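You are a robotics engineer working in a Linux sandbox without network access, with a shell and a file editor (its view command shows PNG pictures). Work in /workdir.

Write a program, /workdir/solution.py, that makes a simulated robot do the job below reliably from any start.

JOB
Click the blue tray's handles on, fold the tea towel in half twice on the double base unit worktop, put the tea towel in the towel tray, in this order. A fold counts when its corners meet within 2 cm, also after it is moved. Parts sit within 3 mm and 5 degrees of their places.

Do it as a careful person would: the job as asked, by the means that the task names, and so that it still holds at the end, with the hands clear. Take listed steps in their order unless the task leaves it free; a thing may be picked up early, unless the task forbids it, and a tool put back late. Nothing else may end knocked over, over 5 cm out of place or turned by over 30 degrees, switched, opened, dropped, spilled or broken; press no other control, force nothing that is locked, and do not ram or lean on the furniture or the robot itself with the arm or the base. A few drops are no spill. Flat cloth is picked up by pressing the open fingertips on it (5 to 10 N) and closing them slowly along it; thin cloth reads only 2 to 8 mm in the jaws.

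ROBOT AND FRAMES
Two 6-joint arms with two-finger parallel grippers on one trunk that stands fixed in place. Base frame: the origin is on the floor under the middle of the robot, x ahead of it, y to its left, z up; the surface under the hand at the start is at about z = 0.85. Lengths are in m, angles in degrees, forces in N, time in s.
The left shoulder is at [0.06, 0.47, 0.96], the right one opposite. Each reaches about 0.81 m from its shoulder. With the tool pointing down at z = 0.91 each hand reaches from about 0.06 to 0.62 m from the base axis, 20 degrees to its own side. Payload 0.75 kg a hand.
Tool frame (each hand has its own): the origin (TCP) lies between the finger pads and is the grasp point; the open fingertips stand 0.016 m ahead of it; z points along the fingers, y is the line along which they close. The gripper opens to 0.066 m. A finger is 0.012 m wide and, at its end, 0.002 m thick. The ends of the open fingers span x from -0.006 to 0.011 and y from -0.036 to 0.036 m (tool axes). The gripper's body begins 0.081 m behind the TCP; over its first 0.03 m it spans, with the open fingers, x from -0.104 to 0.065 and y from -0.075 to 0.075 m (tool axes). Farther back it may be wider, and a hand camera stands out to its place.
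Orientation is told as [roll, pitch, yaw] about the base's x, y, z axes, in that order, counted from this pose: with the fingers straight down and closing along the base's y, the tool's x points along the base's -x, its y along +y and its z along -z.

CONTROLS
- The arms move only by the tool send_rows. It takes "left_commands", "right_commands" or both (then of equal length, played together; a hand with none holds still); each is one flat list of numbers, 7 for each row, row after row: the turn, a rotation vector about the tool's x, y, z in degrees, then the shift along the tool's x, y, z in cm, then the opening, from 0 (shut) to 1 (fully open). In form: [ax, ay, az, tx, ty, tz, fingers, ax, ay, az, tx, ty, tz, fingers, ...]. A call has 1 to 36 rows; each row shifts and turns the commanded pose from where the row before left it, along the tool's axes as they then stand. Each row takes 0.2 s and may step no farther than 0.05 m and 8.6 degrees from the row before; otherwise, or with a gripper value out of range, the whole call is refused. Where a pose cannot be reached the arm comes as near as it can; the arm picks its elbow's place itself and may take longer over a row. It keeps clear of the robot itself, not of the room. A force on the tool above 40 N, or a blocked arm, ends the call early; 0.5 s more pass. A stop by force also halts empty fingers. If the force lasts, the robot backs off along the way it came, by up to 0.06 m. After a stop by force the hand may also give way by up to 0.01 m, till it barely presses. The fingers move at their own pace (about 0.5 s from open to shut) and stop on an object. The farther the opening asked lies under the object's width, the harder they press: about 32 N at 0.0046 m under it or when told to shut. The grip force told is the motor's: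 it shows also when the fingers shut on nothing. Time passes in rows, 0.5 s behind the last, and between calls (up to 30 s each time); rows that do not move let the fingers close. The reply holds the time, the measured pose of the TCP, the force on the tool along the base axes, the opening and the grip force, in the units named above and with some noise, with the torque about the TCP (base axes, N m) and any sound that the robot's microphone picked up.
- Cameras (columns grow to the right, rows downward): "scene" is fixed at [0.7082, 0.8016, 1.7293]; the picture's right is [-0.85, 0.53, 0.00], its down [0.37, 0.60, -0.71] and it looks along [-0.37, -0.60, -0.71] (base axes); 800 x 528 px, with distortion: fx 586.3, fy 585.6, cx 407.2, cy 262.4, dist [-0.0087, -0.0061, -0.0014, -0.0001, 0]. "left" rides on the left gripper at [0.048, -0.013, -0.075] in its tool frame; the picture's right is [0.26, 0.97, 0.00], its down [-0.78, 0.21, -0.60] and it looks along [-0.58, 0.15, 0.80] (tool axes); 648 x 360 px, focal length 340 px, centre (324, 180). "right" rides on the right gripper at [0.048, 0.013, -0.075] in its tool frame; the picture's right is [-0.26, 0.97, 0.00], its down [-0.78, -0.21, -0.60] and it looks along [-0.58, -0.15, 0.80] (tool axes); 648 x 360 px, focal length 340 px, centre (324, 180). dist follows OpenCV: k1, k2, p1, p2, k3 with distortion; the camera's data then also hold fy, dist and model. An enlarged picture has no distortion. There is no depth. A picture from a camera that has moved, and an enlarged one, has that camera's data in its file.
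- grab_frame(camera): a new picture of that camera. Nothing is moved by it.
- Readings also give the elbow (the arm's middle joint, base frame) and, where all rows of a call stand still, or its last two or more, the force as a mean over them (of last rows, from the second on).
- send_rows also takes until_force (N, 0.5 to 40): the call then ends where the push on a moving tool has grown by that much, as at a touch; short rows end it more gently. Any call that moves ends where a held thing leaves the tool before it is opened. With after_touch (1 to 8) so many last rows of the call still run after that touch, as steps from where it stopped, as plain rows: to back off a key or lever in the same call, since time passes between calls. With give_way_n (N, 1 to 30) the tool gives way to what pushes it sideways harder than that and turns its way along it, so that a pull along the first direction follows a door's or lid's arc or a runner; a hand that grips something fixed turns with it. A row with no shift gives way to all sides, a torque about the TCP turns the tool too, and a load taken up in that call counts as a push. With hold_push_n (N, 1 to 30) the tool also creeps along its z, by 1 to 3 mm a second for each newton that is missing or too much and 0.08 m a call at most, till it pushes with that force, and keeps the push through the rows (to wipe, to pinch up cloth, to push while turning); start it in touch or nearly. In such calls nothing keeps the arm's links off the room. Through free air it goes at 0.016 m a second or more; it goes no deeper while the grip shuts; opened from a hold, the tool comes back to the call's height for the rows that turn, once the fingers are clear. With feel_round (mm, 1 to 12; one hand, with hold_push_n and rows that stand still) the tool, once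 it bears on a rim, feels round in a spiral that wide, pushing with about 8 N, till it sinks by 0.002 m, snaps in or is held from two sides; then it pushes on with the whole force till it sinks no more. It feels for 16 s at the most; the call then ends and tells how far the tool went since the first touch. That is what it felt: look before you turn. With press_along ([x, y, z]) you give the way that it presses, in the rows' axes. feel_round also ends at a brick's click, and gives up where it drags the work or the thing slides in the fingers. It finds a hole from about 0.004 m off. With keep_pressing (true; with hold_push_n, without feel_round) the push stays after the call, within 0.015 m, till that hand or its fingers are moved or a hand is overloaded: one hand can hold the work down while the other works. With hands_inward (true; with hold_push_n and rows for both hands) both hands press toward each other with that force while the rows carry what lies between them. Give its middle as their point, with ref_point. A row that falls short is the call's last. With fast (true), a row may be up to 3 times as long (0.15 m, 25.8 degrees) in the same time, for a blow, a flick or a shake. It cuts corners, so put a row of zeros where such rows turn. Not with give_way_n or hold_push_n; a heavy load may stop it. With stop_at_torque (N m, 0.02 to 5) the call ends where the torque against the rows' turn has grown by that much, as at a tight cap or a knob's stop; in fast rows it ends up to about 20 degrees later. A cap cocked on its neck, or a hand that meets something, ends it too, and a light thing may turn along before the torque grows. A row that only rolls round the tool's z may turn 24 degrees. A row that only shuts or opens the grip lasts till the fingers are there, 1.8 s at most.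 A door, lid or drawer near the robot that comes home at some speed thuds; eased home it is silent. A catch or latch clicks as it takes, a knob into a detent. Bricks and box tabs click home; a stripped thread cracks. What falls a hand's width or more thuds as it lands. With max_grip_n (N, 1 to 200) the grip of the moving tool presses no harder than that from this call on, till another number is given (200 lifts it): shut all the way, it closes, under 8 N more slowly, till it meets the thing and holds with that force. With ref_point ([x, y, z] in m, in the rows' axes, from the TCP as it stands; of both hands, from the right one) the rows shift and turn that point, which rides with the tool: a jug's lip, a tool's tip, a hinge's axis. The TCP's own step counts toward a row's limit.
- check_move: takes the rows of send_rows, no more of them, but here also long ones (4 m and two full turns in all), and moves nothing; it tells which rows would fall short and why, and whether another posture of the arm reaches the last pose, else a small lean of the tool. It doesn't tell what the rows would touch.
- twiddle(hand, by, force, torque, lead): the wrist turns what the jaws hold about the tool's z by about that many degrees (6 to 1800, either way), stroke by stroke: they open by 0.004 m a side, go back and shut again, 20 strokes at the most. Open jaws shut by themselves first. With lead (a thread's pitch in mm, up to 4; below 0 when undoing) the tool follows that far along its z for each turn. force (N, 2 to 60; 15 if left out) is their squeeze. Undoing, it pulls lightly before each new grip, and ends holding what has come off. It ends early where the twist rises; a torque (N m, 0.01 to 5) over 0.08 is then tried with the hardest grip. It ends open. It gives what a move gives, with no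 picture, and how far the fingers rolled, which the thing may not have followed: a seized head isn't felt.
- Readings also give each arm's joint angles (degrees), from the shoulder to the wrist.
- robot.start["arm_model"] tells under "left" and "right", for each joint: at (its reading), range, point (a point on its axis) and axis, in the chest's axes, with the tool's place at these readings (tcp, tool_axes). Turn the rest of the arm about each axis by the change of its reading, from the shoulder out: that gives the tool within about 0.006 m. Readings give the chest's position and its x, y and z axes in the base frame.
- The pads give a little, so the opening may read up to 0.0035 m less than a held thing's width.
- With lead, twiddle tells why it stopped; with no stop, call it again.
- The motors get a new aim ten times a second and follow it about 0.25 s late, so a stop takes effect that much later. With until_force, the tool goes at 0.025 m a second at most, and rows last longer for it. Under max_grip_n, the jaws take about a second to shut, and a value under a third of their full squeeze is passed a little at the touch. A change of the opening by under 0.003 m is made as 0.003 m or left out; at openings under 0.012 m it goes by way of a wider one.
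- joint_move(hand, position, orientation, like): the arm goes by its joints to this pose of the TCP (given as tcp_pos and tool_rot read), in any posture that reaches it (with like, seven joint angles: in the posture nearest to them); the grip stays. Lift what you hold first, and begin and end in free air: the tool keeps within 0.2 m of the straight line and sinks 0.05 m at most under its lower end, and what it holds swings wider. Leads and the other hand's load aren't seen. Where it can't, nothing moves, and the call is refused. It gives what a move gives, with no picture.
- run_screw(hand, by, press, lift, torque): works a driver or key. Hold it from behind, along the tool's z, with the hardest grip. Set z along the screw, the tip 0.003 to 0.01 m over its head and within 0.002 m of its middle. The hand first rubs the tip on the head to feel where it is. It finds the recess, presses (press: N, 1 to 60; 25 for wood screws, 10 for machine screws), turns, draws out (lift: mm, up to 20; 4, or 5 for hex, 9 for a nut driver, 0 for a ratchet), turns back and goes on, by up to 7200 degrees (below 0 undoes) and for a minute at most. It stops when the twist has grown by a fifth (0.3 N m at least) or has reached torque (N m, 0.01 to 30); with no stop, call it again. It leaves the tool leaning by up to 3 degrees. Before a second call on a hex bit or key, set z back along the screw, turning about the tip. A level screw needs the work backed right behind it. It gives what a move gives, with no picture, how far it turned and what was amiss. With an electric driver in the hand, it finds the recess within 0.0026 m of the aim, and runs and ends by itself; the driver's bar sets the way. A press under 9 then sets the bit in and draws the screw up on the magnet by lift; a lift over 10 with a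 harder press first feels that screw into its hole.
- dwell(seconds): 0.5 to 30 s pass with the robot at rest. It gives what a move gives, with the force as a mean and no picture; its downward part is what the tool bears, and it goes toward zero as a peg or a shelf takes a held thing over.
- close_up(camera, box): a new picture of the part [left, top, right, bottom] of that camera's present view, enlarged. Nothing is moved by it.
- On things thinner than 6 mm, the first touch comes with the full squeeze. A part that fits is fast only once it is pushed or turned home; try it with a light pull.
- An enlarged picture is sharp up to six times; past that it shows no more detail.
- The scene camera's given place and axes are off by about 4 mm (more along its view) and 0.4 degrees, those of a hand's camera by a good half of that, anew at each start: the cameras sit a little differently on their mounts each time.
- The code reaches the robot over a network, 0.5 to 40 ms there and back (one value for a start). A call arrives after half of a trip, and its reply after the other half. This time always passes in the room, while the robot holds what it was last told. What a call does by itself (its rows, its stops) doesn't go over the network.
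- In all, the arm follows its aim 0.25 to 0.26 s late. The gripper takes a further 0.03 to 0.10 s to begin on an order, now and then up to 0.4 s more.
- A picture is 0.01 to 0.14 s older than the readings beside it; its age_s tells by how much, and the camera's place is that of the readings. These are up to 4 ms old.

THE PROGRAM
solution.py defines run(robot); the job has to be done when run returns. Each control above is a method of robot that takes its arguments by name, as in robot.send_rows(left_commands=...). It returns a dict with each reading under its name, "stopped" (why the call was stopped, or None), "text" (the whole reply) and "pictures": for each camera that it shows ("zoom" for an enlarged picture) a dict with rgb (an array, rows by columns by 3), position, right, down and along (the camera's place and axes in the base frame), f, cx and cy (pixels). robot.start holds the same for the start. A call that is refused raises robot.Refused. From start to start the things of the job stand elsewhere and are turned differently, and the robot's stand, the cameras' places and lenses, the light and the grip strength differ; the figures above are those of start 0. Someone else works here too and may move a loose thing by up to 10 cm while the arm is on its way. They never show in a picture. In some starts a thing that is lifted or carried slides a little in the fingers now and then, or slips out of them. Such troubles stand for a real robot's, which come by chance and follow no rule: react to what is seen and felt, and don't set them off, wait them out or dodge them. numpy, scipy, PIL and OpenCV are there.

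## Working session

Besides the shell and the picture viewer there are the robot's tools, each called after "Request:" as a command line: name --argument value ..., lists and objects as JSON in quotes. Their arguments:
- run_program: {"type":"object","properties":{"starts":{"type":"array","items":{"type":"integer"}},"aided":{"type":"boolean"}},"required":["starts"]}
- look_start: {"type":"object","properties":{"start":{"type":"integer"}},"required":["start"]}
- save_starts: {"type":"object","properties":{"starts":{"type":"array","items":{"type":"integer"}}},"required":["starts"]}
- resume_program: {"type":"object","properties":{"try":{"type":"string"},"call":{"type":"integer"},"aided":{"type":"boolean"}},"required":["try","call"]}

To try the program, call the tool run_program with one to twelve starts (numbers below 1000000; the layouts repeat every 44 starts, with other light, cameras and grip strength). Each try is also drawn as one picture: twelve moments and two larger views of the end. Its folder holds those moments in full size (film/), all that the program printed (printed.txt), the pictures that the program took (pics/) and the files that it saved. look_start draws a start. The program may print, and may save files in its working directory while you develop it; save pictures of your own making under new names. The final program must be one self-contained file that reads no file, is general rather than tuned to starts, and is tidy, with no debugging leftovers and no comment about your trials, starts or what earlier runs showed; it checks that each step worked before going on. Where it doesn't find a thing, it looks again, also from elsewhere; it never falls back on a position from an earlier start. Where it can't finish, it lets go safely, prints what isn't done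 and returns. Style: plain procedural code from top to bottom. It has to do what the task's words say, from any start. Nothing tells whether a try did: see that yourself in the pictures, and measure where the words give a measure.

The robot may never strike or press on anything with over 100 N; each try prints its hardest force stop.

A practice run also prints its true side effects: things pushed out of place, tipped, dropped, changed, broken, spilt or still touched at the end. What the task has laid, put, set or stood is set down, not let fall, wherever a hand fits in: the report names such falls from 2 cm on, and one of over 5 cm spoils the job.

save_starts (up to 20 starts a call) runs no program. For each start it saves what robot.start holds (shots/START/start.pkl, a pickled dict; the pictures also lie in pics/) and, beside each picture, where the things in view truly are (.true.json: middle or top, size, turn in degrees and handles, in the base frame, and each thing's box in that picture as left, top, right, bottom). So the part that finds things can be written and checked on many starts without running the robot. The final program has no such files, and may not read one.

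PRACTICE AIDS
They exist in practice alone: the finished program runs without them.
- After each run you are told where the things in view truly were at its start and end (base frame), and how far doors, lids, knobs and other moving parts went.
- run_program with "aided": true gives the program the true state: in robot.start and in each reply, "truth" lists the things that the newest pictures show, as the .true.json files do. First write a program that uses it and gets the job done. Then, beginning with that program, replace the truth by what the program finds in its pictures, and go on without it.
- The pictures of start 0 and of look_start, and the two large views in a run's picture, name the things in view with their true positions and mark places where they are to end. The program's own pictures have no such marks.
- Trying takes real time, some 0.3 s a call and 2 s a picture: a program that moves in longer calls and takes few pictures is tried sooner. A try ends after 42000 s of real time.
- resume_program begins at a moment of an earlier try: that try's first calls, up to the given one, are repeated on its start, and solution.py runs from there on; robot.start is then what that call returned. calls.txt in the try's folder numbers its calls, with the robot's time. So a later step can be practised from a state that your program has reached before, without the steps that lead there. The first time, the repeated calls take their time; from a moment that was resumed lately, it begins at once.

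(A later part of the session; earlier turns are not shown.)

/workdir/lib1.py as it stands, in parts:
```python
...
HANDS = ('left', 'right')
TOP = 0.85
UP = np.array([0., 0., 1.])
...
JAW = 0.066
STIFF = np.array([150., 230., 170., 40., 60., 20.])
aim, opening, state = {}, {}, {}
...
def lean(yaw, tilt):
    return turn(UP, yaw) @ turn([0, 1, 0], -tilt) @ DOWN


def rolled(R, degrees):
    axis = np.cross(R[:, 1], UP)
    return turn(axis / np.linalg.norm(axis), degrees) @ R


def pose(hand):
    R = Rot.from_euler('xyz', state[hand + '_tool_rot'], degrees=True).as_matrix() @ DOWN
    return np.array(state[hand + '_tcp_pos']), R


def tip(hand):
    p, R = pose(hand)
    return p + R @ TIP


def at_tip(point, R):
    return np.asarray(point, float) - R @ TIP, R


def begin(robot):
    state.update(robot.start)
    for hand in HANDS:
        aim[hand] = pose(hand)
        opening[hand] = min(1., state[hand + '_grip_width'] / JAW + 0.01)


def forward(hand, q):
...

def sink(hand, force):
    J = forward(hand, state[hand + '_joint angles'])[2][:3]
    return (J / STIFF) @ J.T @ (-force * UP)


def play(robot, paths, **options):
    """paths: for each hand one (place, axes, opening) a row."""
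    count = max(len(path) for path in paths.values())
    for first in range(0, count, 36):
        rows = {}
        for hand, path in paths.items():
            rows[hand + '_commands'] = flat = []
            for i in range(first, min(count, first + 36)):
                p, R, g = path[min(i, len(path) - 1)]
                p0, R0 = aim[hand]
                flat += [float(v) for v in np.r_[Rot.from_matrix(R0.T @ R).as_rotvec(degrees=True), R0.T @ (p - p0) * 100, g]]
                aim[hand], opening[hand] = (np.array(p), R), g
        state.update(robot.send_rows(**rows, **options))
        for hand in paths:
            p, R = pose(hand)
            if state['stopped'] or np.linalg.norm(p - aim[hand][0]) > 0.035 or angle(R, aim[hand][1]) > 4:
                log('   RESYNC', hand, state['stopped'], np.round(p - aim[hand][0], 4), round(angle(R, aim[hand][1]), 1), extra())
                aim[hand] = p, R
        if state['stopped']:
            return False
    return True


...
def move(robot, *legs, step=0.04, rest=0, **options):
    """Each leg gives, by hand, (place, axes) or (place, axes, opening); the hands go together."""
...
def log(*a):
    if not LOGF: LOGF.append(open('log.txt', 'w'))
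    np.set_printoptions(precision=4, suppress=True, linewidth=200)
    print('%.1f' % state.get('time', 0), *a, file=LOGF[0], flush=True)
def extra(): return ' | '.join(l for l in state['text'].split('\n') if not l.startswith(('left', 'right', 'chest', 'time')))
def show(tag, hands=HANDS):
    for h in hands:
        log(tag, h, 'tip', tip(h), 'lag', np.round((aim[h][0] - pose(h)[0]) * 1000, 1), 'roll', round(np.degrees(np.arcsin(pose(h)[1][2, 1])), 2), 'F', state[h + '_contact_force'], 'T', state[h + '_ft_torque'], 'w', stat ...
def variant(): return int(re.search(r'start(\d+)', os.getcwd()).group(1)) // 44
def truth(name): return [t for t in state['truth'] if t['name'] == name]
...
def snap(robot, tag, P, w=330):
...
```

View /workdir/v/a.jpg

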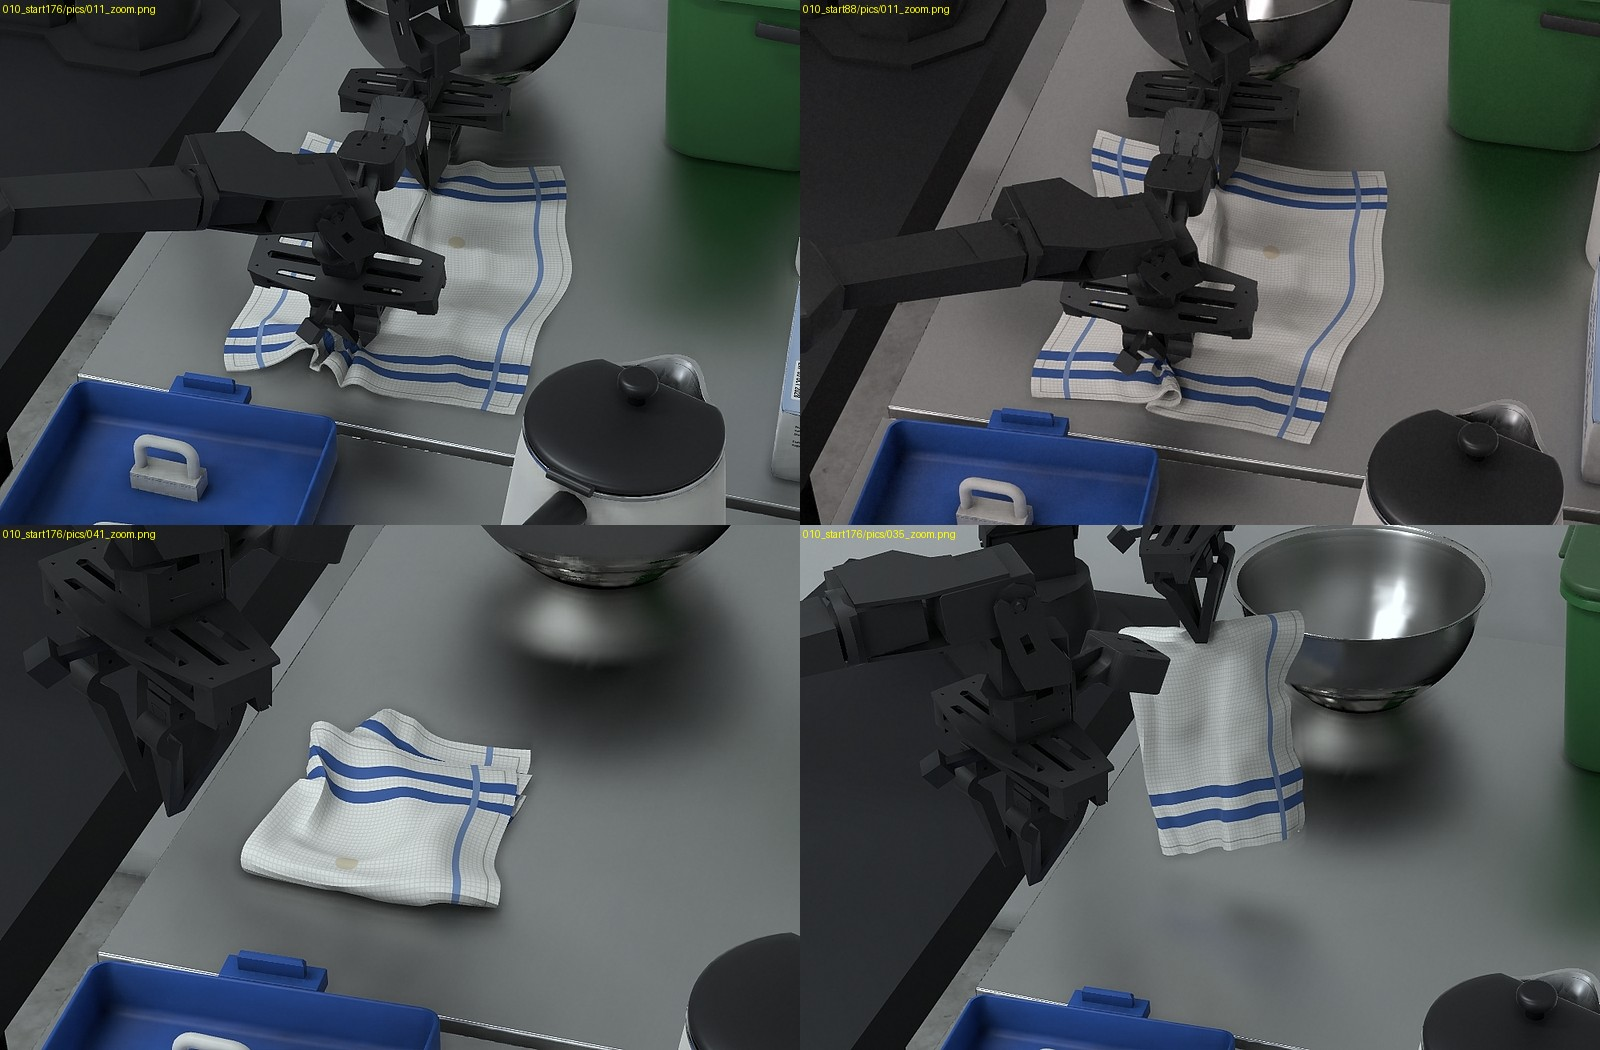

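```bash
cd /workdir; python3 - <<'E'
s=open('lib1.py').read()
a=s.index('def sink(');b=s.index('def play(')
s=s[:a]+'''def pressed(hand, p, R, force):
    """The aim that makes the soft arm press straight down with this force at this pose."""
    J = forward(hand, state[hand + '_joint angles'])[2]
    give = (J / STIFF) @ J.T @ [0, 0, -force, 0, 0, 0]
    return p + give[:3], Rot.from_rotvec(give[3:]).as_matrix() @ R


'''+s[b:]
s=s.replace("STIFF = np.array([150., 230., 170., 40., 60., 20.])","STIFF = np.array([200., 330., 250., 60., 80., 20.])")
s=s.replace("""        for hand in paths:
            p, R = pose(hand)
            if state['stopped'] or""","""        short = 'out of reach' in state['text']
        for hand in paths:
            p, R = pose(hand)
            if short or state['stopped'] or""")
s=s.replace("if not l.startswith(('left', 'right', 'chest', 'time'))","if not l.startswith(('left_', 'right_', 'left joints', 'right joints', 'chest', 'time'))")
open('lib1.py','w').write(s)
E
cat > exp.py <<'E'

def level(robot, spots):
    hands = list(spots)
    move(robot, {h: (*at_tip(P + 0.04 * UP, rolled(R, 5)), 1.) for h, (P, R) in spots.items()}, {h: at_tip(P + 0.028 * UP, rolled(R, 5)) for h, (P, R) in spots.items()}, {h: at_tip(P + 0.016 * UP, rolled(R, 5)) for h, (P, R) in spots.items()})
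    show('above', hands)
    lag = {h: (aim[h][0] - pose(h)[0]) for h in hands}
    z, rl = {h: [] for h in hands}, {h: [] for h in hands}
    for a in (5, -5):
        move(robot, {h: pressed(h, *at_tip(P + 0.003 * UP + lag[h], rolled(R, a)), 5) for h, (P, R) in spots.items()}, step=0.012)
        show('probe', hands)
        for h in hands:
            z[h].append(tip(h)[2]); rl[h].append(pose(h)[1][2, 1])
    out = {}
    for h, (P, R) in spots.items():
        s = (rl[h][0] + rl[h][1]) / 2 - (z[h][0] - z[h][1]) / (2 * 0.034)
        z0 = z[h][0] - 0.034 * (rl[h][0] - s)
        out[h] = np.degrees(s), z0
        log('LEVEL', h, 'roll %.2f z0 %.4f' % out[h])
    return out


def pinch(robot, spots, lev, width, mode, force=7):
    g = width / JAW; hands = list(spots)
    T = {h: (np.r_[P[:2], lev[h][1]], rolled(R, lev[h][0])) for h, (P, R) in spots.items()}
    move(robot, {h: (*at_tip(P + 0.035 * UP, R), g) for h, (P, R) in T.items()}, {h: at_tip(P + 0.022 * UP, R) for h, (P, R) in T.items()}, {h: at_tip(P + 0.010 * UP, R) for h, (P, R) in T.items()})
    show('hover', hands)
    lag = {h: (aim[h][0] - pose(h)[0], aim[h][1] @ pose(h)[1].T) for h in hands}
    move(robot, {h: pressed(h, at_tip(P, R)[0] + lag[h][0], lag[h][1] @ R, force) for h, (P, R) in T.items()}, step=0.012)
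    show('press', hands); log('want', {h: T[h][0] for h in hands})
    if mode == 'A':
        gs = list(np.linspace(width, 0.013, int((width - 0.013) / 0.005) + 1)[1:] / JAW) + [0., 0.]
        play(robot, {h: [(*aim[h], x) for x in gs] for h in hands}, max_grip_n=200)
    elif mode == 'B':
        play(robot, {h: [(*aim[h], 0.)] for h in hands}, max_grip_n=20)
    elif mode == 'C':
        play(robot, {h: [(*aim[h], 0.)] for h in hands}, max_grip_n=6)
        play(robot, {h: [(*aim[h], 0.)] for h in hands}, max_grip_n=25)
    show('shut', hands)
    return T


def frame(c):
    A, B = (c[0] + c[3]) / 2, (c[1] + c[2]) / 2
    A[2] = B[2] = TOP
    u = (A - B) / np.linalg.norm(A - B)
    return A, B, u, np.cross(u, UP), np.degrees(np.arctan2(u[1], u[0]))


def release(robot, hands, g):
    move(robot, {h: (*aim[h], g) for h in hands}, {h: (aim[h][0] + 0.06 * UP, aim[h][1], g) for h in hands}, step=0.02)


def park(robot):
    move(robot, {'left': at_tip([0.25, 0.28, 1.08], lean(-40, 0)), 'right': at_tip([0.28, -0.22, 1.05], lean(40, 0))})


def run(robot):
    begin(robot); v = variant() % 8
    kind, width, mode, slide = [('M', .04, 'A', 0), ('M', .04, 'B', 0), ('M', .025, 'C', 0), ('M', .025, 'B', 3), ('M', .055, 'A', 1.5), ('Z', .03, 'A', 0), ('Z', .03, 'B', 0), ('Z', .022, 'C', 0)][v]
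    log(kind, width, mode, slide)
    c = np.array(truth('tea towel')[0]['own_corners']); mid = c.mean(0)
    A, B, u, n, yaw = frame(c)
    if kind == 'M':
        spots = {'left': (A - 0.05 * u, lean(yaw - 180, -8)), 'right': (B + 0.05 * u, lean(yaw, 30))}
        probe = spots
    else:
        spots = {'left': (c[0] * [1, 1, 0] + TOP * UP + 0.025 * (n - u), lean(yaw - 115, 25)), 'right': (c[1] * [1, 1, 0] + TOP * UP + 0.025 * (n + u), lean(yaw - 45, 30))}
        probe = {'left': (spots['left'][0] + 0.02 * n - 0.03 * u, spots['left'][1]), 'right': (spots['right'][0] + 0.02 * n + 0.02 * u, spots['right'][1])}
    move(robot, {h: at_tip(P + 0.15 * UP, R) for h, (P, R) in probe.items()})
    lev = level(robot, probe)
    snap(robot, 'probed', mid)
    T = pinch(robot, spots, lev, width, mode)
    snap(robot, 'pinched', mid)
    def leg(x, z, d=None): return {h: at_tip(P + n * x + z * UP + (d[h] if d else 0), R) for h, (P, R) in T.items()}
    if kind == 'M':
        x0 = 0.31 - mid[0]
        move(robot, leg(0, 0.04), leg(x0 / 2, 0.14), leg(x0, 0.17), step=0.03); show('up'); snap(robot, 'up', mid + 0.08 * UP)
        move(robot, leg(x0 + 0.03, 0.14), leg(x0 + 0.15, 0.02), leg(x0 + 0.21, 0.010), step=0.025); show('down'); snap(robot, 'down', mid)
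        side = 1
    else:
        move(robot, leg(0, 0.05), leg(0.04, 0.2), leg(-0.01, 0.30), step=0.04); show('up'); snap(robot, 'up', mid + 0.1 * UP)
        move(robot, leg(0.0, 0.275), leg(0.07, 0.20), leg(0.15, 0.135), step=0.03); c1 = snap(robot, 'half', mid)
        d = {'left': (c1[3] - c[0]) * [1, 1, 0], 'right': (c1[2] - c[1]) * [1, 1, 0]}
        move(robot, leg(0.10, 0.11, d), leg(0.05, 0.08, d), leg(0.01, 0.04, d), leg(0, 0.025, d), step=0.025)
        c1 = snap(robot, 'near', mid)
        for h in HANDS: robot.grab_frame(camera=h)
        move(robot, leg(0, 0.002, d), step=0.012); show('down'); snap(robot, 'down', mid)
        side = 1
    release(robot, HANDS, 0.35); park(robot)
    c = snap(robot, 'FOLD1', mid)
    if slide:
        for k in range(2):
            d = (c[3] - c[0]) * [1, 1, 0]
            if k or np.linalg.norm(d) < 0.01: d = np.array([-0.015, 0., 0.])
            P = c[0] * [1, 1, 0] + TOP * UP + 0.035 * (n - u) + 0.002 * UP; R = lean(-30, 15); h = 'left'
            move(robot, {h: (*at_tip(P + 0.05 * UP, R), 0.)}, {h: at_tip(P + 0.012 * UP, R)}, step=0.03)
            lag = aim[h][0] - pose(h)[0]; show('hover', [h])
            move(robot, {h: pressed(h, *at_tip(P + lag, R), slide)}, step=0.01); show('press', [h])
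            move(robot, {h: (aim[h][0] + d, aim[h][1])}, step=0.006); show('slid', [h]); log('by', d)
            move(robot, {h: (aim[h][0] + 0.06 * UP, aim[h][1])}, step=0.03)
            c = snap(robot, 'SLID', mid)
    A, B, u, n, yaw = frame(c)
    P = (A + B) / 2 + side * n * 0.072 + 0.001 * UP; h = 'left'
    spots = {h: (P, lean(yaw - 90, 15))}
    move(robot, {h: at_tip(P + 0.1 * UP, spots[h][1])})
    lev = level(robot, spots)
    T = pinch(robot, spots, lev, max(width, 0.03), mode)
    snap(robot, 'pinched2', P)
    P, R = T[h]
    def leg(y, z): return {h: at_tip(P + u * y + z * UP - 0.03 * n * min(1, z / 0.1), R)}
    move(robot, leg(0, 0.05), leg(0.04, 0.17), leg(0.11, 0.205), step=0.03); show('up2', [h]); snap(robot, 'up2', P + 0.08 * UP)
    move(robot, leg(0.08, 0.175), leg(-0.07, 0.025), leg(-0.14, 0.012), step=0.025); show('down2', [h]); snap(robot, 'down2', P)
    release(robot, [h], 0.4); park(robot)
    snap(robot, 'FOLD2', P, 250)
E
cat lib1.py exp.py > solution.py; python3 -c "import solution"
```

```text
(no output)
```

Request:
run_program --starts '[0,44,88,132,176,220,264,308]' --aided true

```text
start 0: the program ran to its end; ended at 58 s after 31 calls; force stops 0; side effects: none; picture: runs/012_start0/film.png
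truly, at the start (base frame, m): towel tray middle [0.385, -0.274, 0.876], turned -87.0 degrees; tray handle middle [0.372, -0.219, 0.877], turned -91.0 degrees; tray handle middle [0.377, -0.309, 0.877], turned -83.0 degrees; tea towel middle [0.467, 0.098, 0.851], its own corners [[0.305, 0.292, 0.855], [0.31, -0.071, 0.854], [0.611, -0.084, 0.852], [0.606, 0.28, 0.851]], 100% lying open; double base unit worktop top [0.598, 0.235, 0.85], turned -90.0 degrees; cloth tray top [0.385, -0.274, 0.854], turned -87.0 degrees; kettle switch middle [0.6, -0.319, 0.888], turned to 0.0 degrees (shut 0.0, open 14.0); mug middle [0.59, -0.49, 0.897], turned -120.0 degrees; kettle lid middle [0.709, -0.303, 1.065], turned to -0.0 degrees (shut 0.0, open 82.0); electric kettle middle [0.699, -0.33, 0.964], turned -110.0 degrees; kettle base middle [0.71, -0.3, 0.861], turned -110.0 degrees; tumbler middle [0.62, -0.65, 0.896], turned -90.0 degrees
truly, at the end (base frame, m): towel tray middle [0.385, -0.274, 0.876], turned -87.0 degrees; tray handle middle [0.372, -0.219, 0.877], turned -91.0 degrees; tray handle middle [0.377, -0.309, 0.877], turned -83.0 degrees; tea towel middle [0.454, 0.056, 0.857], its own corners [[0.333, 0.113, 0.856], [0.394, 0.148, 0.851], [0.397, 0.165, 0.855], [0.394, 0.137, 0.859]], 30% lying open; double base unit worktop top [0.598, 0.235, 0.85], turned -90.0 degrees; cloth tray top [0.385, -0.274, 0.854], turned -87.0 degrees; steel mixing bowl middle [0.43, 0.44, 0.912], turned -90.0 degrees; kettle switch middle [0.6, -0.319, 0.888], turned to 0.0 degrees (shut 0.0, open 14.0); kettle lid middle [0.709, -0.303, 1.065], turned to -0.0 degrees (shut 0.0, open 82.0); mug middle [0.59, -0.49, 0.897], turned -120.0 degrees
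truly, parts that move: kettle switch turns from 0 (shut) to 14 (open) degrees: 0 at the start, 0 to 0 on the way, 0 at the end; kettle lid turns from 0 (shut) to 82 (open) degrees: -0 at the start, -0 to -0 on the way, -0 at the end; food waste caddy lid turns from 0 (shut) to 108 (open) degrees: -0 at the start, -0 to -0 on the way, -0 at the end; food waste caddy handle turns from -94 (shut) to 94 (open) degrees: -94 at the start, -94 to -94 on the way, -94 at the end

start 44: the program ran to its end; ended at 43 s after 31 calls; force stops 0; side effects: none; picture: runs/012_start44/film.png
truly, at the start (base frame, m): towel tray middle [0.385, -0.274, 0.876], turned -87.0 degrees; tray handle middle [0.372, -0.22, 0.877], turned -91.0 degrees; tray handle middle [0.377, -0.309, 0.877], turned -83.0 degrees; tea towel middle [0.467, 0.098, 0.851], its own corners [[0.305, 0.292, 0.855], [0.31, -0.071, 0.854], [0.611, -0.084, 0.852], [0.606, 0.28, 0.851]], 100% lying open; double base unit worktop top [0.598, 0.235, 0.85], turned -90.0 degrees; cloth tray top [0.385, -0.274, 0.854], turned -87.0 degrees; kettle switch middle [0.6, -0.319, 0.888], turned to 0.0 degrees (shut 0.0, open 14.0); kettle lid middle [0.709, -0.304, 1.065], turned to -0.0 degrees (shut 0.0, open 82.0); mug middle [0.59, -0.49, 0.897], turned -120.0 degrees; electric kettle middle [0.699, -0.33, 0.964], turned -110.0 degrees; kettle base middle [0.71, -0.3, 0.861], turned -110.0 degrees; top drawer middle [0.528, -0.425, 0.726], slid to 0.0 (shut 0.0, open 0.565)
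truly, at the end (base frame, m): towel tray middle [0.385, -0.274, 0.876], turned -87.0 degrees; tray handle middle [0.372, -0.22, 0.877], turned -91.0 degrees; tray handle middle [0.377, -0.309, 0.877], turned -83.0 degrees; tea towel middle [0.457, 0.045, 0.857], its own corners [[0.349, 0.148, 0.856], [0.435, 0.126, 0.851], [0.43, 0.143, 0.852], [0.41, 0.141, 0.853]], 29% lying open; double base unit worktop top [0.598, 0.235, 0.85], turned -90.0 degrees; cloth tray top [0.385, -0.274, 0.854], turned -87.0 degrees; steel mixing bowl middle [0.43, 0.44, 0.912], turned -90.0 degrees; kettle switch middle [0.6, -0.319, 0.888], turned to 0.0 degrees (shut 0.0, open 14.0); kettle lid middle [0.709, -0.304, 1.065], turned to -0.0 degrees (shut 0.0, open 82.0); mug middle [0.59, -0.49, 0.897], turned -120.0 degrees; electric kettle middle [0.699, -0.33, 0.964], turned -110.0 degrees
truly, parts that move: kettle switch turns from 0 (shut) to 14 (open) degrees: 0 at the start, 0 to 0 on the way, 0 at the end; kettle lid turns from 0 (shut) to 82 (open) degrees: -0 at the start, -0 to -0 on the way, -0 at the end; top drawer slides from 0 (shut) to 565 (open) mm: 0 at the start, 0 to 0 on the way, 0 at the end; food waste caddy lid turns from 0 (shut) to 108 (open) degrees: -0 at the start, -0 to -0 on the way, -0 at the end; food waste caddy handle turns from -94 (shut) to 94 (open) degrees: -94 at the start, -94 to -94 on the way, -94 at the end; right double base unit door turns from 0 (shut) to 108 (open) degrees: 0 at the start, 0 to 0 on the way, 0 at the end

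start 88: the program ran to its end; ended at 45 s after 33 calls; force stops 0; side effects: none; picture: runs/012_start88/film.png
truly, at the start (base frame, m): towel tray middle [0.385, -0.274, 0.876], turned -87.0 degrees; tray handle middle [0.372, -0.22, 0.877], turned -91.0 degrees; tray handle middle [0.377, -0.309, 0.877], turned -83.0 degrees; tea towel middle [0.467, 0.098, 0.851], its own corners [[0.305, 0.292, 0.855], [0.31, -0.071, 0.854], [0.611, -0.084, 0.852], [0.606, 0.28, 0.851]], 100% lying open; double base unit worktop top [0.598, 0.235, 0.85], turned -90.0 degrees; cloth tray top [0.385, -0.274, 0.854], turned -87.0 degrees; kettle switch middle [0.6, -0.319, 0.888], turned to 0.0 degrees (shut 0.0, open 14.0); kettle lid middle [0.709, -0.304, 1.065], turned to -0.0 degrees (shut 0.0, open 82.0); mug middle [0.59, -0.49, 0.897], turned -120.0 degrees; electric kettle middle [0.699, -0.33, 0.964], turned -110.0 degrees; steel mixing bowl middle [0.43, 0.44, 0.912], turned -90.0 degrees
truly, at the end (base frame, m): towel tray middle [0.385, -0.274, 0.876], turned -87.0 degrees; tray handle middle [0.372, -0.22, 0.877], turned -91.0 degrees; tray handle middle [0.377, -0.309, 0.877], turned -83.0 degrees; tea towel middle [0.441, 0.065, 0.863], its own corners [[0.346, 0.181, 0.853], [0.417, 0.139, 0.851], [0.408, 0.147, 0.851], [0.439, 0.179, 0.854]], 27% lying open; double base unit worktop top [0.598, 0.235, 0.85], turned -90.0 degrees; cloth tray top [0.385, -0.274, 0.854], turned -87.0 degrees; steel mixing bowl middle [0.43, 0.44, 0.912], turned -90.0 degrees; kettle switch middle [0.6, -0.319, 0.888], turned to 0.0 degrees (shut 0.0, open 14.0); kettle lid middle [0.709, -0.304, 1.065], turned to -0.0 degrees (shut 0.0, open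 82.0); mug middle [0.59, -0.49, 0.897], turned -120.0 degrees
truly, parts that move: kettle switch turns from 0 (shut) to 14 (open) degrees: 0 at the start, 0 to 0 on the way, 0 at the end; kettle lid turns from 0 (shut) to 82 (open) degrees: -0 at the start, -0 to -0 on the way, -0 at the end; food waste caddy lid turns from 0 (shut) to 108 (open) degrees: -0 at the start, -0 to -0 on the way, -0 at the end; food waste caddy handle turns from -94 (shut) to 94 (open) degrees: -94 at the start, -94 to -94 on the way, -94 at the end

start 132: the program ran to its end; ended at 54 s after 41 calls; force stops 0; side effects: mixing bowl was pushed out of place; picture: runs/012_start132/film.png
truly, at the start (base frame, m): towel tray middle [0.385, -0.274, 0.876], turned -87.0 degrees; tray handle middle [0.372, -0.22, 0.877], turned -91.0 degrees; tray handle middle [0.377, -0.309, 0.877], turned -83.0 degrees; tea towel middle [0.467, 0.098, 0.851], its own corners [[0.305, 0.292, 0.855], [0.31, -0.071, 0.854], [0.611, -0.084, 0.852], [0.606, 0.28, 0.851]], 100% lying open; double base unit worktop top [0.598, 0.235, 0.85], turned -90.0 degrees; cloth tray top [0.385, -0.274, 0.854], turned -87.0 degrees; kettle switch middle [0.6, -0.319, 0.888], turned to 0.0 degrees (shut 0.0, open 14.0)
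truly, at the end (base frame, m): towel tray middle [0.385, -0.274, 0.876], turned -87.0 degrees; tray handle middle [0.372, -0.22, 0.877], turned -91.0 degrees; tray handle middle [0.377, -0.309, 0.877], turned -83.0 degrees; tea towel middle [0.481, 0.145, 0.863], its own corners [[0.56, 0.208, 0.863], [0.354, 0.121, 0.854], [0.603, 0.144, 0.853], [0.531, 0.172, 0.853]], 28% lying open; double base unit worktop top [0.598, 0.235, 0.85], turned -90.0 degrees; cloth tray top [0.385, -0.274, 0.854], turned -87.0 degrees; kettle switch middle [0.6, -0.319, 0.888], turned to 0.0 degrees (shut 0.0, open 14.0); steel mixing bowl middle [0.431, 0.556, 0.912], turned -61.0 degrees; kettle lid middle [0.709, -0.304, 1.065], turned to -0.0 degrees (shut 0.0, open 82.0); mug middle [0.59, -0.49, 0.897], turned -120.0 degrees; electric kettle middle [0.699, -0.33, 0.964], turned -110.0 degrees
truly, parts that move: kettle switch turns from 0 (shut) to 14 (open) degrees: 0 at the start, 0 to 0 on the way, 0 at the end; food waste caddy lid turns from 0 (shut) to 108 (open) degrees: -0 at the start, -0 to -0 on the way, -0 at the end; kettle lid turns from 0 (shut) to 82 (open) degrees: -0 at the start, -0 to -0 on the way, -0 at the end; food waste caddy handle turns from -94 (shut) to 94 (open) degrees: -94 at the start, -94 to -94 on the way, -94 at the end; top drawer slides from 0 (shut) to 565 (open) mm: 0 at the start, 0 to 0 on the way, 0 at the end; left double base unit door turns from 0 (shut) to 108 (open) degrees: 0 at the start, 0 to 0 on the way, 0 at the end

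start 176: the program ran to its end; ended at 59 s after 41 calls; force stops 0; side effects: none; picture: runs/012_start176/film.png
truly, at the start (base frame, m): towel tray middle [0.385, -0.274, 0.876], turned -87.0 degrees; tray handle middle [0.372, -0.22, 0.877], turned -91.0 degrees; tray handle middle [0.377, -0.309, 0.877], turned -83.0 degrees; tea towel middle [0.467, 0.098, 0.851], its own corners [[0.305, 0.292, 0.855], [0.31, -0.071, 0.854], [0.611, -0.084, 0.852], [0.606, 0.28, 0.851]], 100% lying open; double base unit worktop top [0.598, 0.235, 0.85], turned -90.0 degrees; cloth tray top [0.385, -0.274, 0.854], turned -87.0 degrees; kettle switch middle [0.6, -0.319, 0.888], turned to 0.0 degrees (shut 0.0, open 14.0); kettle lid middle [0.709, -0.304, 1.065], turned to -0.0 degrees (shut 0.0, open 82.0)
truly, at the end (base frame, m): towel tray middle [0.385, -0.274, 0.876], turned -87.0 degrees; tray handle middle [0.372, -0.22, 0.877], turned -91.0 degrees; tray handle middle [0.377, -0.309, 0.877], turned -83.0 degrees; tea towel middle [0.447, 0.051, 0.857], its own corners [[0.375, 0.147, 0.858], [0.364, 0.107, 0.851], [0.373, 0.152, 0.852], [0.361, 0.115, 0.856]], 29% lying open; double base unit worktop top [0.598, 0.235, 0.85], turned -90.0 degrees; cloth tray top [0.385, -0.274, 0.854], turned -87.0 degrees; steel mixing bowl middle [0.437, 0.476, 0.912], turned -95.0 degrees; kettle switch middle [0.6, -0.319, 0.888], turned to 0.0 degrees (shut 0.0, open 14.0); kettle lid middle [0.709, -0.304, 1.065], turned to -0.0 degrees (shut 0.0, open 82.0); mug middle [0.59, -0.49, 0.897], turned -120.0 degrees
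truly, parts that move: kettle switch turns from 0 (shut) to 14 (open) degrees: 0 at the start, 0 to 0 on the way, 0 at the end; kettle lid turns from 0 (shut) to 82 (open) degrees: -0 at the start, -0 to -0 on the way, -0 at the end; food waste caddy lid turns from 0 (shut) to 108 (open) degrees: -0 at the start, -0 to -0 on the way, -0 at the end; food waste caddy handle turns from -94 (shut) to 94 (open) degrees: -94 at the start, -94 to -94 on the way, -94 at the end; top drawer slides from 0 (shut) to 565 (open) mm: 0 at the start, 0 to 0 on the way, 0 at the end; left double base unit door turns from 0 (shut) to 108 (open) degrees: 0 at the start, 0 to 0 on the way, 0 at the end

start 220: the program ran to its end; ended at 54 s after 37 calls; force stops 0; side effects: none; picture: runs/012_start220/film.png
truly, at the start (base frame, m): towel tray middle [0.385, -0.274, 0.876], turned -87.0 degrees; tray handle middle [0.372, -0.219, 0.877], turned -91.0 degrees; tray handle middle [0.377, -0.309, 0.877], turned -83.0 degrees; tea towel middle [0.467, 0.098, 0.851], its own corners [[0.305, 0.292, 0.855], [0.31, -0.071, 0.854], [0.611, -0.084, 0.852], [0.606, 0.28, 0.851]], 100% lying open; double base unit worktop top [0.598, 0.235, 0.85], turned -90.0 degrees; cloth tray top [0.385, -0.274, 0.854], turned -87.0 degrees; kettle switch middle [0.6, -0.319, 0.888], turned to 0.0 degrees (shut 0.0, open 14.0); mug middle [0.59, -0.49, 0.897], turned -120.0 degrees; electric kettle middle [0.699, -0.33, 0.964], turned -110.0 degrees
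truly, at the end (base frame, m): towel tray middle [0.385, -0.274, 0.876], turned -87.0 degrees; tray handle middle [0.372, -0.219, 0.877], turned -91.0 degrees; tray handle middle [0.377, -0.309, 0.877], turned -83.0 degrees; tea towel middle [0.388, 0.019, 0.865], its own corners [[0.344, 0.014, 0.851], [0.315, -0.074, 0.853], [0.36, 0.093, 0.859], [0.427, 0.12, 0.851]], 28% lying open; double base unit worktop top [0.598, 0.235, 0.85], turned -90.0 degrees; cloth tray top [0.385, -0.274, 0.854], turned -87.0 degrees; steel mixing bowl middle [0.43, 0.44, 0.912], turned -90.0 degrees; kettle switch middle [0.6, -0.319, 0.888], turned to 0.0 degrees (shut 0.0, open 14.0); kettle lid middle [0.709, -0.303, 1.065], turned to -0.0 degrees (shut 0.0, open 82.0); mug middle [0.59, -0.49, 0.897], turned -120.0 degrees; electric kettle middle [0.699, -0.33, 0.964], turned -110.0 degrees
truly, parts that move: kettle switch turns from 0 (shut) to 14 (open) degrees: 0 at the start, 0 to 0 on the way, 0 at the end; food waste caddy lid turns from 0 (shut) to 108 (open) degrees: -0 at the start, -0 to -0 on the way, -0 at the end; right double base unit door turns from 0 (shut) to 108 (open) degrees: 0 at the start, 0 to 0 on the way, 0 at the end; left double base unit door turns from 0 (shut) to 108 (open) degrees: 0 at the start, 0 to 0 on the way, 0 at the end; top drawer slides from 0 (shut) to 565 (open) mm: 0 at the start, 0 to 0 on the way, 0 at the end; food waste caddy handle turns from -94 (shut) to 94 (open) degrees: -94 at the start, -94 to -94 on the way, -94 at the end; kettle lid turns from 0 (shut) to 82 (open) degrees: -0 at the start, -0 to -0 on the way, -0 at the end

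start 264: the program ran to its end; ended at 43 s after 37 calls; force stops 0; side effects: none; picture: runs/012_start264/film.png
truly, at the start (base frame, m): towel tray middle [0.385, -0.274, 0.876], turned -87.0 degrees; tray handle middle [0.372, -0.219, 0.877], turned -91.0 degrees; tray handle middle [0.377, -0.309, 0.877], turned -83.0 degrees; tea towel middle [0.467, 0.098, 0.851], its own corners [[0.305, 0.292, 0.855], [0.31, -0.071, 0.854], [0.611, -0.084, 0.852], [0.606, 0.28, 0.851]], 100% lying open; double base unit worktop top [0.598, 0.235, 0.85], turned -90.0 degrees; cloth tray top [0.385, -0.274, 0.854], turned -87.0 degrees; kettle switch middle [0.6, -0.319, 0.888], turned to 0.0 degrees (shut 0.0, open 14.0); kettle lid middle [0.709, -0.303, 1.065], turned to -0.0 degrees (shut 0.0, open 82.0); mug middle [0.59, -0.49, 0.897], turned -120.0 degrees; electric kettle middle [0.699, -0.33, 0.964], turned -110.0 degrees; steel mixing bowl middle [0.43, 0.44, 0.912], turned -90.0 degrees; kettle base middle [0.71, -0.3, 0.861], turned -110.0 degrees
truly, at the end (base frame, m): towel tray middle [0.385, -0.274, 0.876], turned -87.0 degrees; tray handle middle [0.372, -0.219, 0.877], turned -91.0 degrees; tray handle middle [0.377, -0.309, 0.877], turned -83.0 degrees; tea towel middle [0.43, 0.027, 0.858], its own corners [[0.342, 0.125, 0.856], [0.415, 0.113, 0.851], [0.384, 0.131, 0.851], [0.413, 0.14, 0.856]], 29% lying open; double base unit worktop top [0.598, 0.235, 0.85], turned -90.0 degrees; cloth tray top [0.385, -0.274, 0.854], turned -87.0 degrees; steel mixing bowl middle [0.445, 0.46, 0.912], turned -101.0 degrees; kettle switch middle [0.6, -0.319, 0.888], turned to 0.0 degrees (shut 0.0, open 14.0); kettle lid middle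 [0.709, -0.303, 1.065], turned to -0.0 degrees (shut 0.0, open 82.0); mug middle [0.59, -0.49, 0.897], turned -120.0 degrees
truly, parts that move: kettle switch turns from 0 (shut) to 14 (open) degrees: 0 at the start, 0 to 0 on the way, 0 at the end; kettle lid turns from 0 (shut) to 82 (open) degrees: -0 at the start, -0 to -0 on the way, -0 at the end; food waste caddy lid turns from 0 (shut) to 108 (open) degrees: -0 at the start, -0 to -0 on the way, -0 at the end; left double base unit door turns from 0 (shut) to 108 (open) degrees: 0 at the start, 0 to 0 on the way, 0 at the end; food waste caddy handle turns from -94 (shut) to 94 (open) degrees: -94 at the start, -94 to -94 on the way, -94 at the end

start 308: the program ran to its end; ended at 49 s after 39 calls; force stops 0; side effects: none; picture: runs/012_start308/film.png
truly, at the start (base frame, m): towel tray middle [0.385, -0.274, 0.876], turned -87.0 degrees; tray handle middle [0.372, -0.22, 0.877], turned -91.0 degrees; tray handle middle [0.377, -0.309, 0.877], turned -83.0 degrees; tea towel middle [0.467, 0.098, 0.851], its own corners [[0.305, 0.292, 0.855], [0.31, -0.071, 0.854], [0.611, -0.084, 0.852], [0.606, 0.28, 0.851]], 100% lying open; double base unit worktop top [0.598, 0.235, 0.85], turned -90.0 degrees; cloth tray top [0.385, -0.274, 0.854], turned -87.0 degrees; kettle switch middle [0.6, -0.319, 0.888], turned to 0.0 degrees (shut 0.0, open 14.0)
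truly, at the end (base frame, m): towel tray middle [0.385, -0.274, 0.876], turned -87.0 degrees; tray handle middle [0.372, -0.22, 0.877], turned -91.0 degrees; tray handle middle [0.377, -0.309, 0.877], turned -83.0 degrees; tea towel middle [0.466, 0.13, 0.87], its own corners [[0.418, 0.274, 0.855], [0.438, 0.075, 0.851], [0.472, 0.208, 0.853], [0.526, 0.177, 0.851]], 25% lying open; double base unit worktop top [0.598, 0.235, 0.85], turned -90.0 degrees; cloth tray top [0.385, -0.274, 0.854], turned -87.0 degrees; steel mixing bowl middle [0.43, 0.441, 0.912], turned -91.0 degrees; kettle switch middle [0.6, -0.319, 0.888], turned to 0.0 degrees (shut 0.0, open 14.0); kettle lid middle [0.709, -0.304, 1.065], turned to -0.0 degrees (shut 0.0, open 82.0); mug middle [0.59, -0.49, 0.897], turned -120.0 degrees; electric kettle middle [0.699, -0.33, 0.964], turned -110.0 degrees
truly, parts that move: kettle switch turns from 0 (shut) to 14 (open) degrees: 0 at the start, 0 to 0 on the way, 0 at the end; food waste caddy lid turns from 0 (shut) to 108 (open) degrees: -0 at the start, -0 to -0 on the way, -0 at the end; kettle lid turns from 0 (shut) to 82 (open) degrees: -0 at the start, -0 to -0 on the way, -0 at the end; left double base unit door turns from 0 (shut) to 108 (open) degrees: 0 at the start, 0 to 0 on the way, 0 at the end; top drawer slides from 0 (shut) to 565 (open) mm: 0 at the start, 0 to 0 on the way, 0 at the end; food waste caddy handle turns from -94 (shut) to 94 (open) degrees: -94 at the start, -94 to -94 on the way, -94 at the end
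```

```bash
cd /workdir; cat > lg.sh <<'E'
#!/bin/bash
# lg.sh run pattern starts...
r=$1; p=$2; shift; shift
for s in "$@"; do echo "== $s $(head -1 runs/${r}_start$s/log.txt | cut -c1-60)"; grep -E "$p" runs/${r}_start$s/log.txt | sed -E "s/TOWEL \[\[.*\]\] L/L/; s/tip \[[^]]*\] lag \[[^]]*\] //; s/\{'centre.*top_z': //; s/'lies_open': //" | cut -c1-${W:-130}; done
E
chmod +x lg.sh; ./lg.sh 012 "LEVEL|shut|FOLD|RESYNC|SLID|pinched2|down2 TOWEL" 0 44 88 132 176; ls -l --time-style=full-iso runs/012_start*/film.png | cut -c35-
```

```text
== 0 0.0 M 0.04 A 0
7.1 LEVEL left roll 0.18 z0 0.8510
7.1 LEVEL right roll -1.65 z0 0.8532
26.8 shut left roll 0.3 F [-2.8, 1.0, 11.2] T [0.0, -0.05, 0.01] w 0.0041 3.7 
26.8 shut right roll -1.64 F [2.2, 2.1, 9.9] T [0.0, -0.03, 0.08] w 0.0025 6.9 
36.5 FOLD1 L [43.  0. -3.] R [ 0. -1. -3.] max 366 0.875, 0.5}
42.2 LEVEL left roll -0.72 z0 0.8513
47.4 shut left roll -0.68 F [-1.2, 1.4, 10.1] T [-0.04, 0.03, -0.05] w 0.0029 31.6 
47.4 pinched2 L [49. 11. -2.] R [ 1. -5. -3.] max 332 0.883, 0.46}
53.4    RESYNC left None [-0.0051  0.0338  0.0068] 0.6 left hand out of reach, approached as far as the arm can: row 13 (row 13: t
53.4 down2 L [61. 23.  3.] R [ 2. 17.  5.] max 82 0.905, 0.27}
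55.4    RESYNC left None [ 0.0002 -0.0006 -0.0507] 0.4 left hand out of reach, approached as far as the arm can: row 2 (row 2: the
58.4 FOLD2 L [61. 24.  3.] R [ 3. 17.  4.] max 82 0.894, 0.3}
== 44 0.0 M 0.04 B 0
6.9 LEVEL left roll 0.08 z0 0.8513
6.9 LEVEL right roll -1.38 z0 0.8535
11.8 shut left roll -0.1 F [-0.8, 0.7, 9.3] T [0.01, 0.02, 0.01] w 0.0022 16.6 
11.8 shut right roll -1.46 F [0.3, 0.4, 8.5] T [0.01, -0.07, -0.02] w 0.0019 17.1 
21.1 FOLD1 L [ 70. -33.  -2.] R [-2.  5. -5.] max 364 0.87, 0.5}
26.6 LEVEL left roll -0.25 z0 0.8514
31.9 shut left roll 0.1 F [-0.5, 0.9, 10.8] T [0.13, 0.06, 0.01] w 0.0035 18.2 
31.9 pinched2 L [ 61. -30.  -1.] R [-1. -1. -3.] max 336 0.881, 0.44}
38.0    RESYNC left None [-0.0012  0.0249  0.0056] 0.7 left hand out of reach, approached as far as the arm can: row 14 (row 14: t
38.0 down2 L [59. -9. -3.] R [-5. 17.  1.] max 87 0.893, 0.28}
39.8    RESYNC left None [-0.0007  0.0009 -0.0551] 0.1 left hand out of reach, approached as far as the arm can: row 2 (row 2: the
42.7 FOLD2 L [61. -7. -3.] R [-5. 17.  1.] max 89 0.883, 0.29}
== 88 0.0 M 0.025 C 0
6.8 LEVEL left roll 0.02 z0 0.8512
6.8 LEVEL right roll -1.63 z0 0.8534
12.3 shut left roll -0.2 F [-0.5, -0.1, 8.4] T [-0.04, -0.01, -0.01] w 0.0018 32.7 
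12.3 shut right roll -1.47 F [-0.5, 0.6, 8.0] T [-0.01, -0.02, 0.02] w 0.0018 33.5 
22.1 FOLD1 L [91.  9.  1.] R [-19.  24.   0.] max 376 0.875, 0.52}
27.7 LEVEL left roll -0.01 z0 0.8513
33.8 shut left roll -0.19 F [1.9, -3.0, 12.9] T [0.04, 0.14, 0.02] w 0.0029 32.8 
33.8 pinched2 L [80. 18.  0.] R [-19.  22.   0.] max 362 0.881, 0.49}
40.0    RESYNC left None [-0.004   0.0213  0.0059] 0.5 left hand out of reach, approached as far as the arm can: row 14 (row 14: j
40.0 down2 L [88. 29.  1.] R [-11.   5.   0.] max 93 0.887, 0.26}
41.7    RESYNC left None [ 0.0002  0.0005 -0.0581] 0.2 left hand out of reach, approached as far as the arm can: row 2 (row 2: the
44.5 FOLD2 L [93. -2.  1.] R [-9.  8.  0.] max 93 0.891, 0.27}
== 132 0.0 M 0.025 B 3
6.7 LEVEL left roll 0.03 z0 0.8511
6.7 LEVEL right roll -1.47 z0 0.8533
11.6 shut left roll 0.1 F [0.1, -0.9, 12.5] T [0.09, -0.09, 0.01] w 0.002 20.6 
11.6 shut right roll -1.38 F [-2.9, -0.6, 8.5] T [0.09, -0.03, -0.07] w 0.0 26.1 
21.1 FOLD1 L [ 36. -65.  -4.] R [254.  99.  -2.] max 346 0.887, 0.54}
28.9 SLID L [  2. -58.  -5.] R [254.  95.  -2.] max 341 0.889, 0.5}
33.2 SLID L [ 13. -62.  -5.] R [254.  95.  -2.] max 341 0.889, 0.51}
38.0 LEVEL left roll 0.25 z0 0.8518
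42.3 shut left roll 0.29 F [0.3, -0.3, 10.0] T [-0.02, 0.09, 0.03] w 0.0018 17.9 
42.3 pinched2 L [ 11. -65.  -5.] R [254.  96.  -2.] max 348 0.888, 0.51}
48.4 down2 L [-29. -34. -12.] R [249.  23.  -1.] max 250 0.905, 0.28}
53.7 FOLD2 L [-29. -36. -10.] R [249.  23.  -1.] max 250 0.901, 0.28}
== 176 0.0 M 0.055 A 1.5
6.9 LEVEL left roll 0.17 z0 0.8511
6.9 LEVEL right roll -1.69 z0 0.8535
13.2    RESYNC left stopped in row 8 (left hand): the held thing left the tool; the commanded pose is now the measured one [ 0.002
13.2    RESYNC right stopped in row 8 (left hand): the held thing left the tool; the commanded pose is now the measured one [0.005
13.2 shut left roll 0.4 F [0.9, -0.5, 1.5] T [0.01, 0.04, -0.01] w 0.0138 0.2 stopped in row 8 (left hand): the held thing left th
13.2 shut right roll -2.06 F [0.9, 0.6, 1.2] T [0.0, 0.01, -0.03] w 0.0141 0.4 stopped in row 8 (left hand): the held thing left t
22.5 FOLD1 L [-28. -37.  -1.] R [ 24. -36.  -1.] max 400 0.868, 0.57}
29.4 SLID L [-22. -37.  -3.] R [ 25. -35.  -1.] max 397 0.868, 0.57}
33.5 SLID L [-20. -38.  -3.] R [ 26. -34.  -1.] max 399 0.868, 0.57}
38.3 LEVEL left roll -0.20 z0 0.8511
48.5 shut left roll -0.29 F [1.4, -0.4, 11.8] T [0.02, 0.12, -0.01] w 0.0042 7.8 
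48.5 pinched2 L [-21. -37.  -3.] R [ 27. -35.  -1.] max 349 0.884, 0.49}
54.3    RESYNC left None [-0.0037  0.0331  0.0034] 0.7 left hand out of reach, approached as far as the arm can: row 13 (row 13: t
54.3 down2 L [-13. -32.  -2.] R [ 9. 45.  1.] max 46 0.894, 0.25}
56.0    RESYNC left None [-0.0009  0.0017 -0.0542] 0.3 left hand out of reach, approached as far as the arm can: row 2 (row 2: the
58.8 FOLD2 L [-14. -32.  -2.] R [ 9. 45.  1.] max 46 0.877, 0.29}
970-01-01 00:00:00.000000000 +0000 runs/012_start0/film.png
970-01-01 00:00:00.000000000 +0000 runs/012_start132/film.png
970-01-01 00:00:00.000000000 +0000 runs/012_start176/film.png
970-01-01 00:00:00.000000000 +0000 runs/012_start220/film.png
970-01-01 00:00:00.000000000 +0000 runs/012_start264/film.png
970-01-01 00:00:00.000000000 +0000 runs/012_start308/film.png
970-01-01 00:00:00.000000000 +0000 runs/012_start44/film.png
970-01-01 00:00:00.000000000 +0000 runs/012_start88/film.png
```

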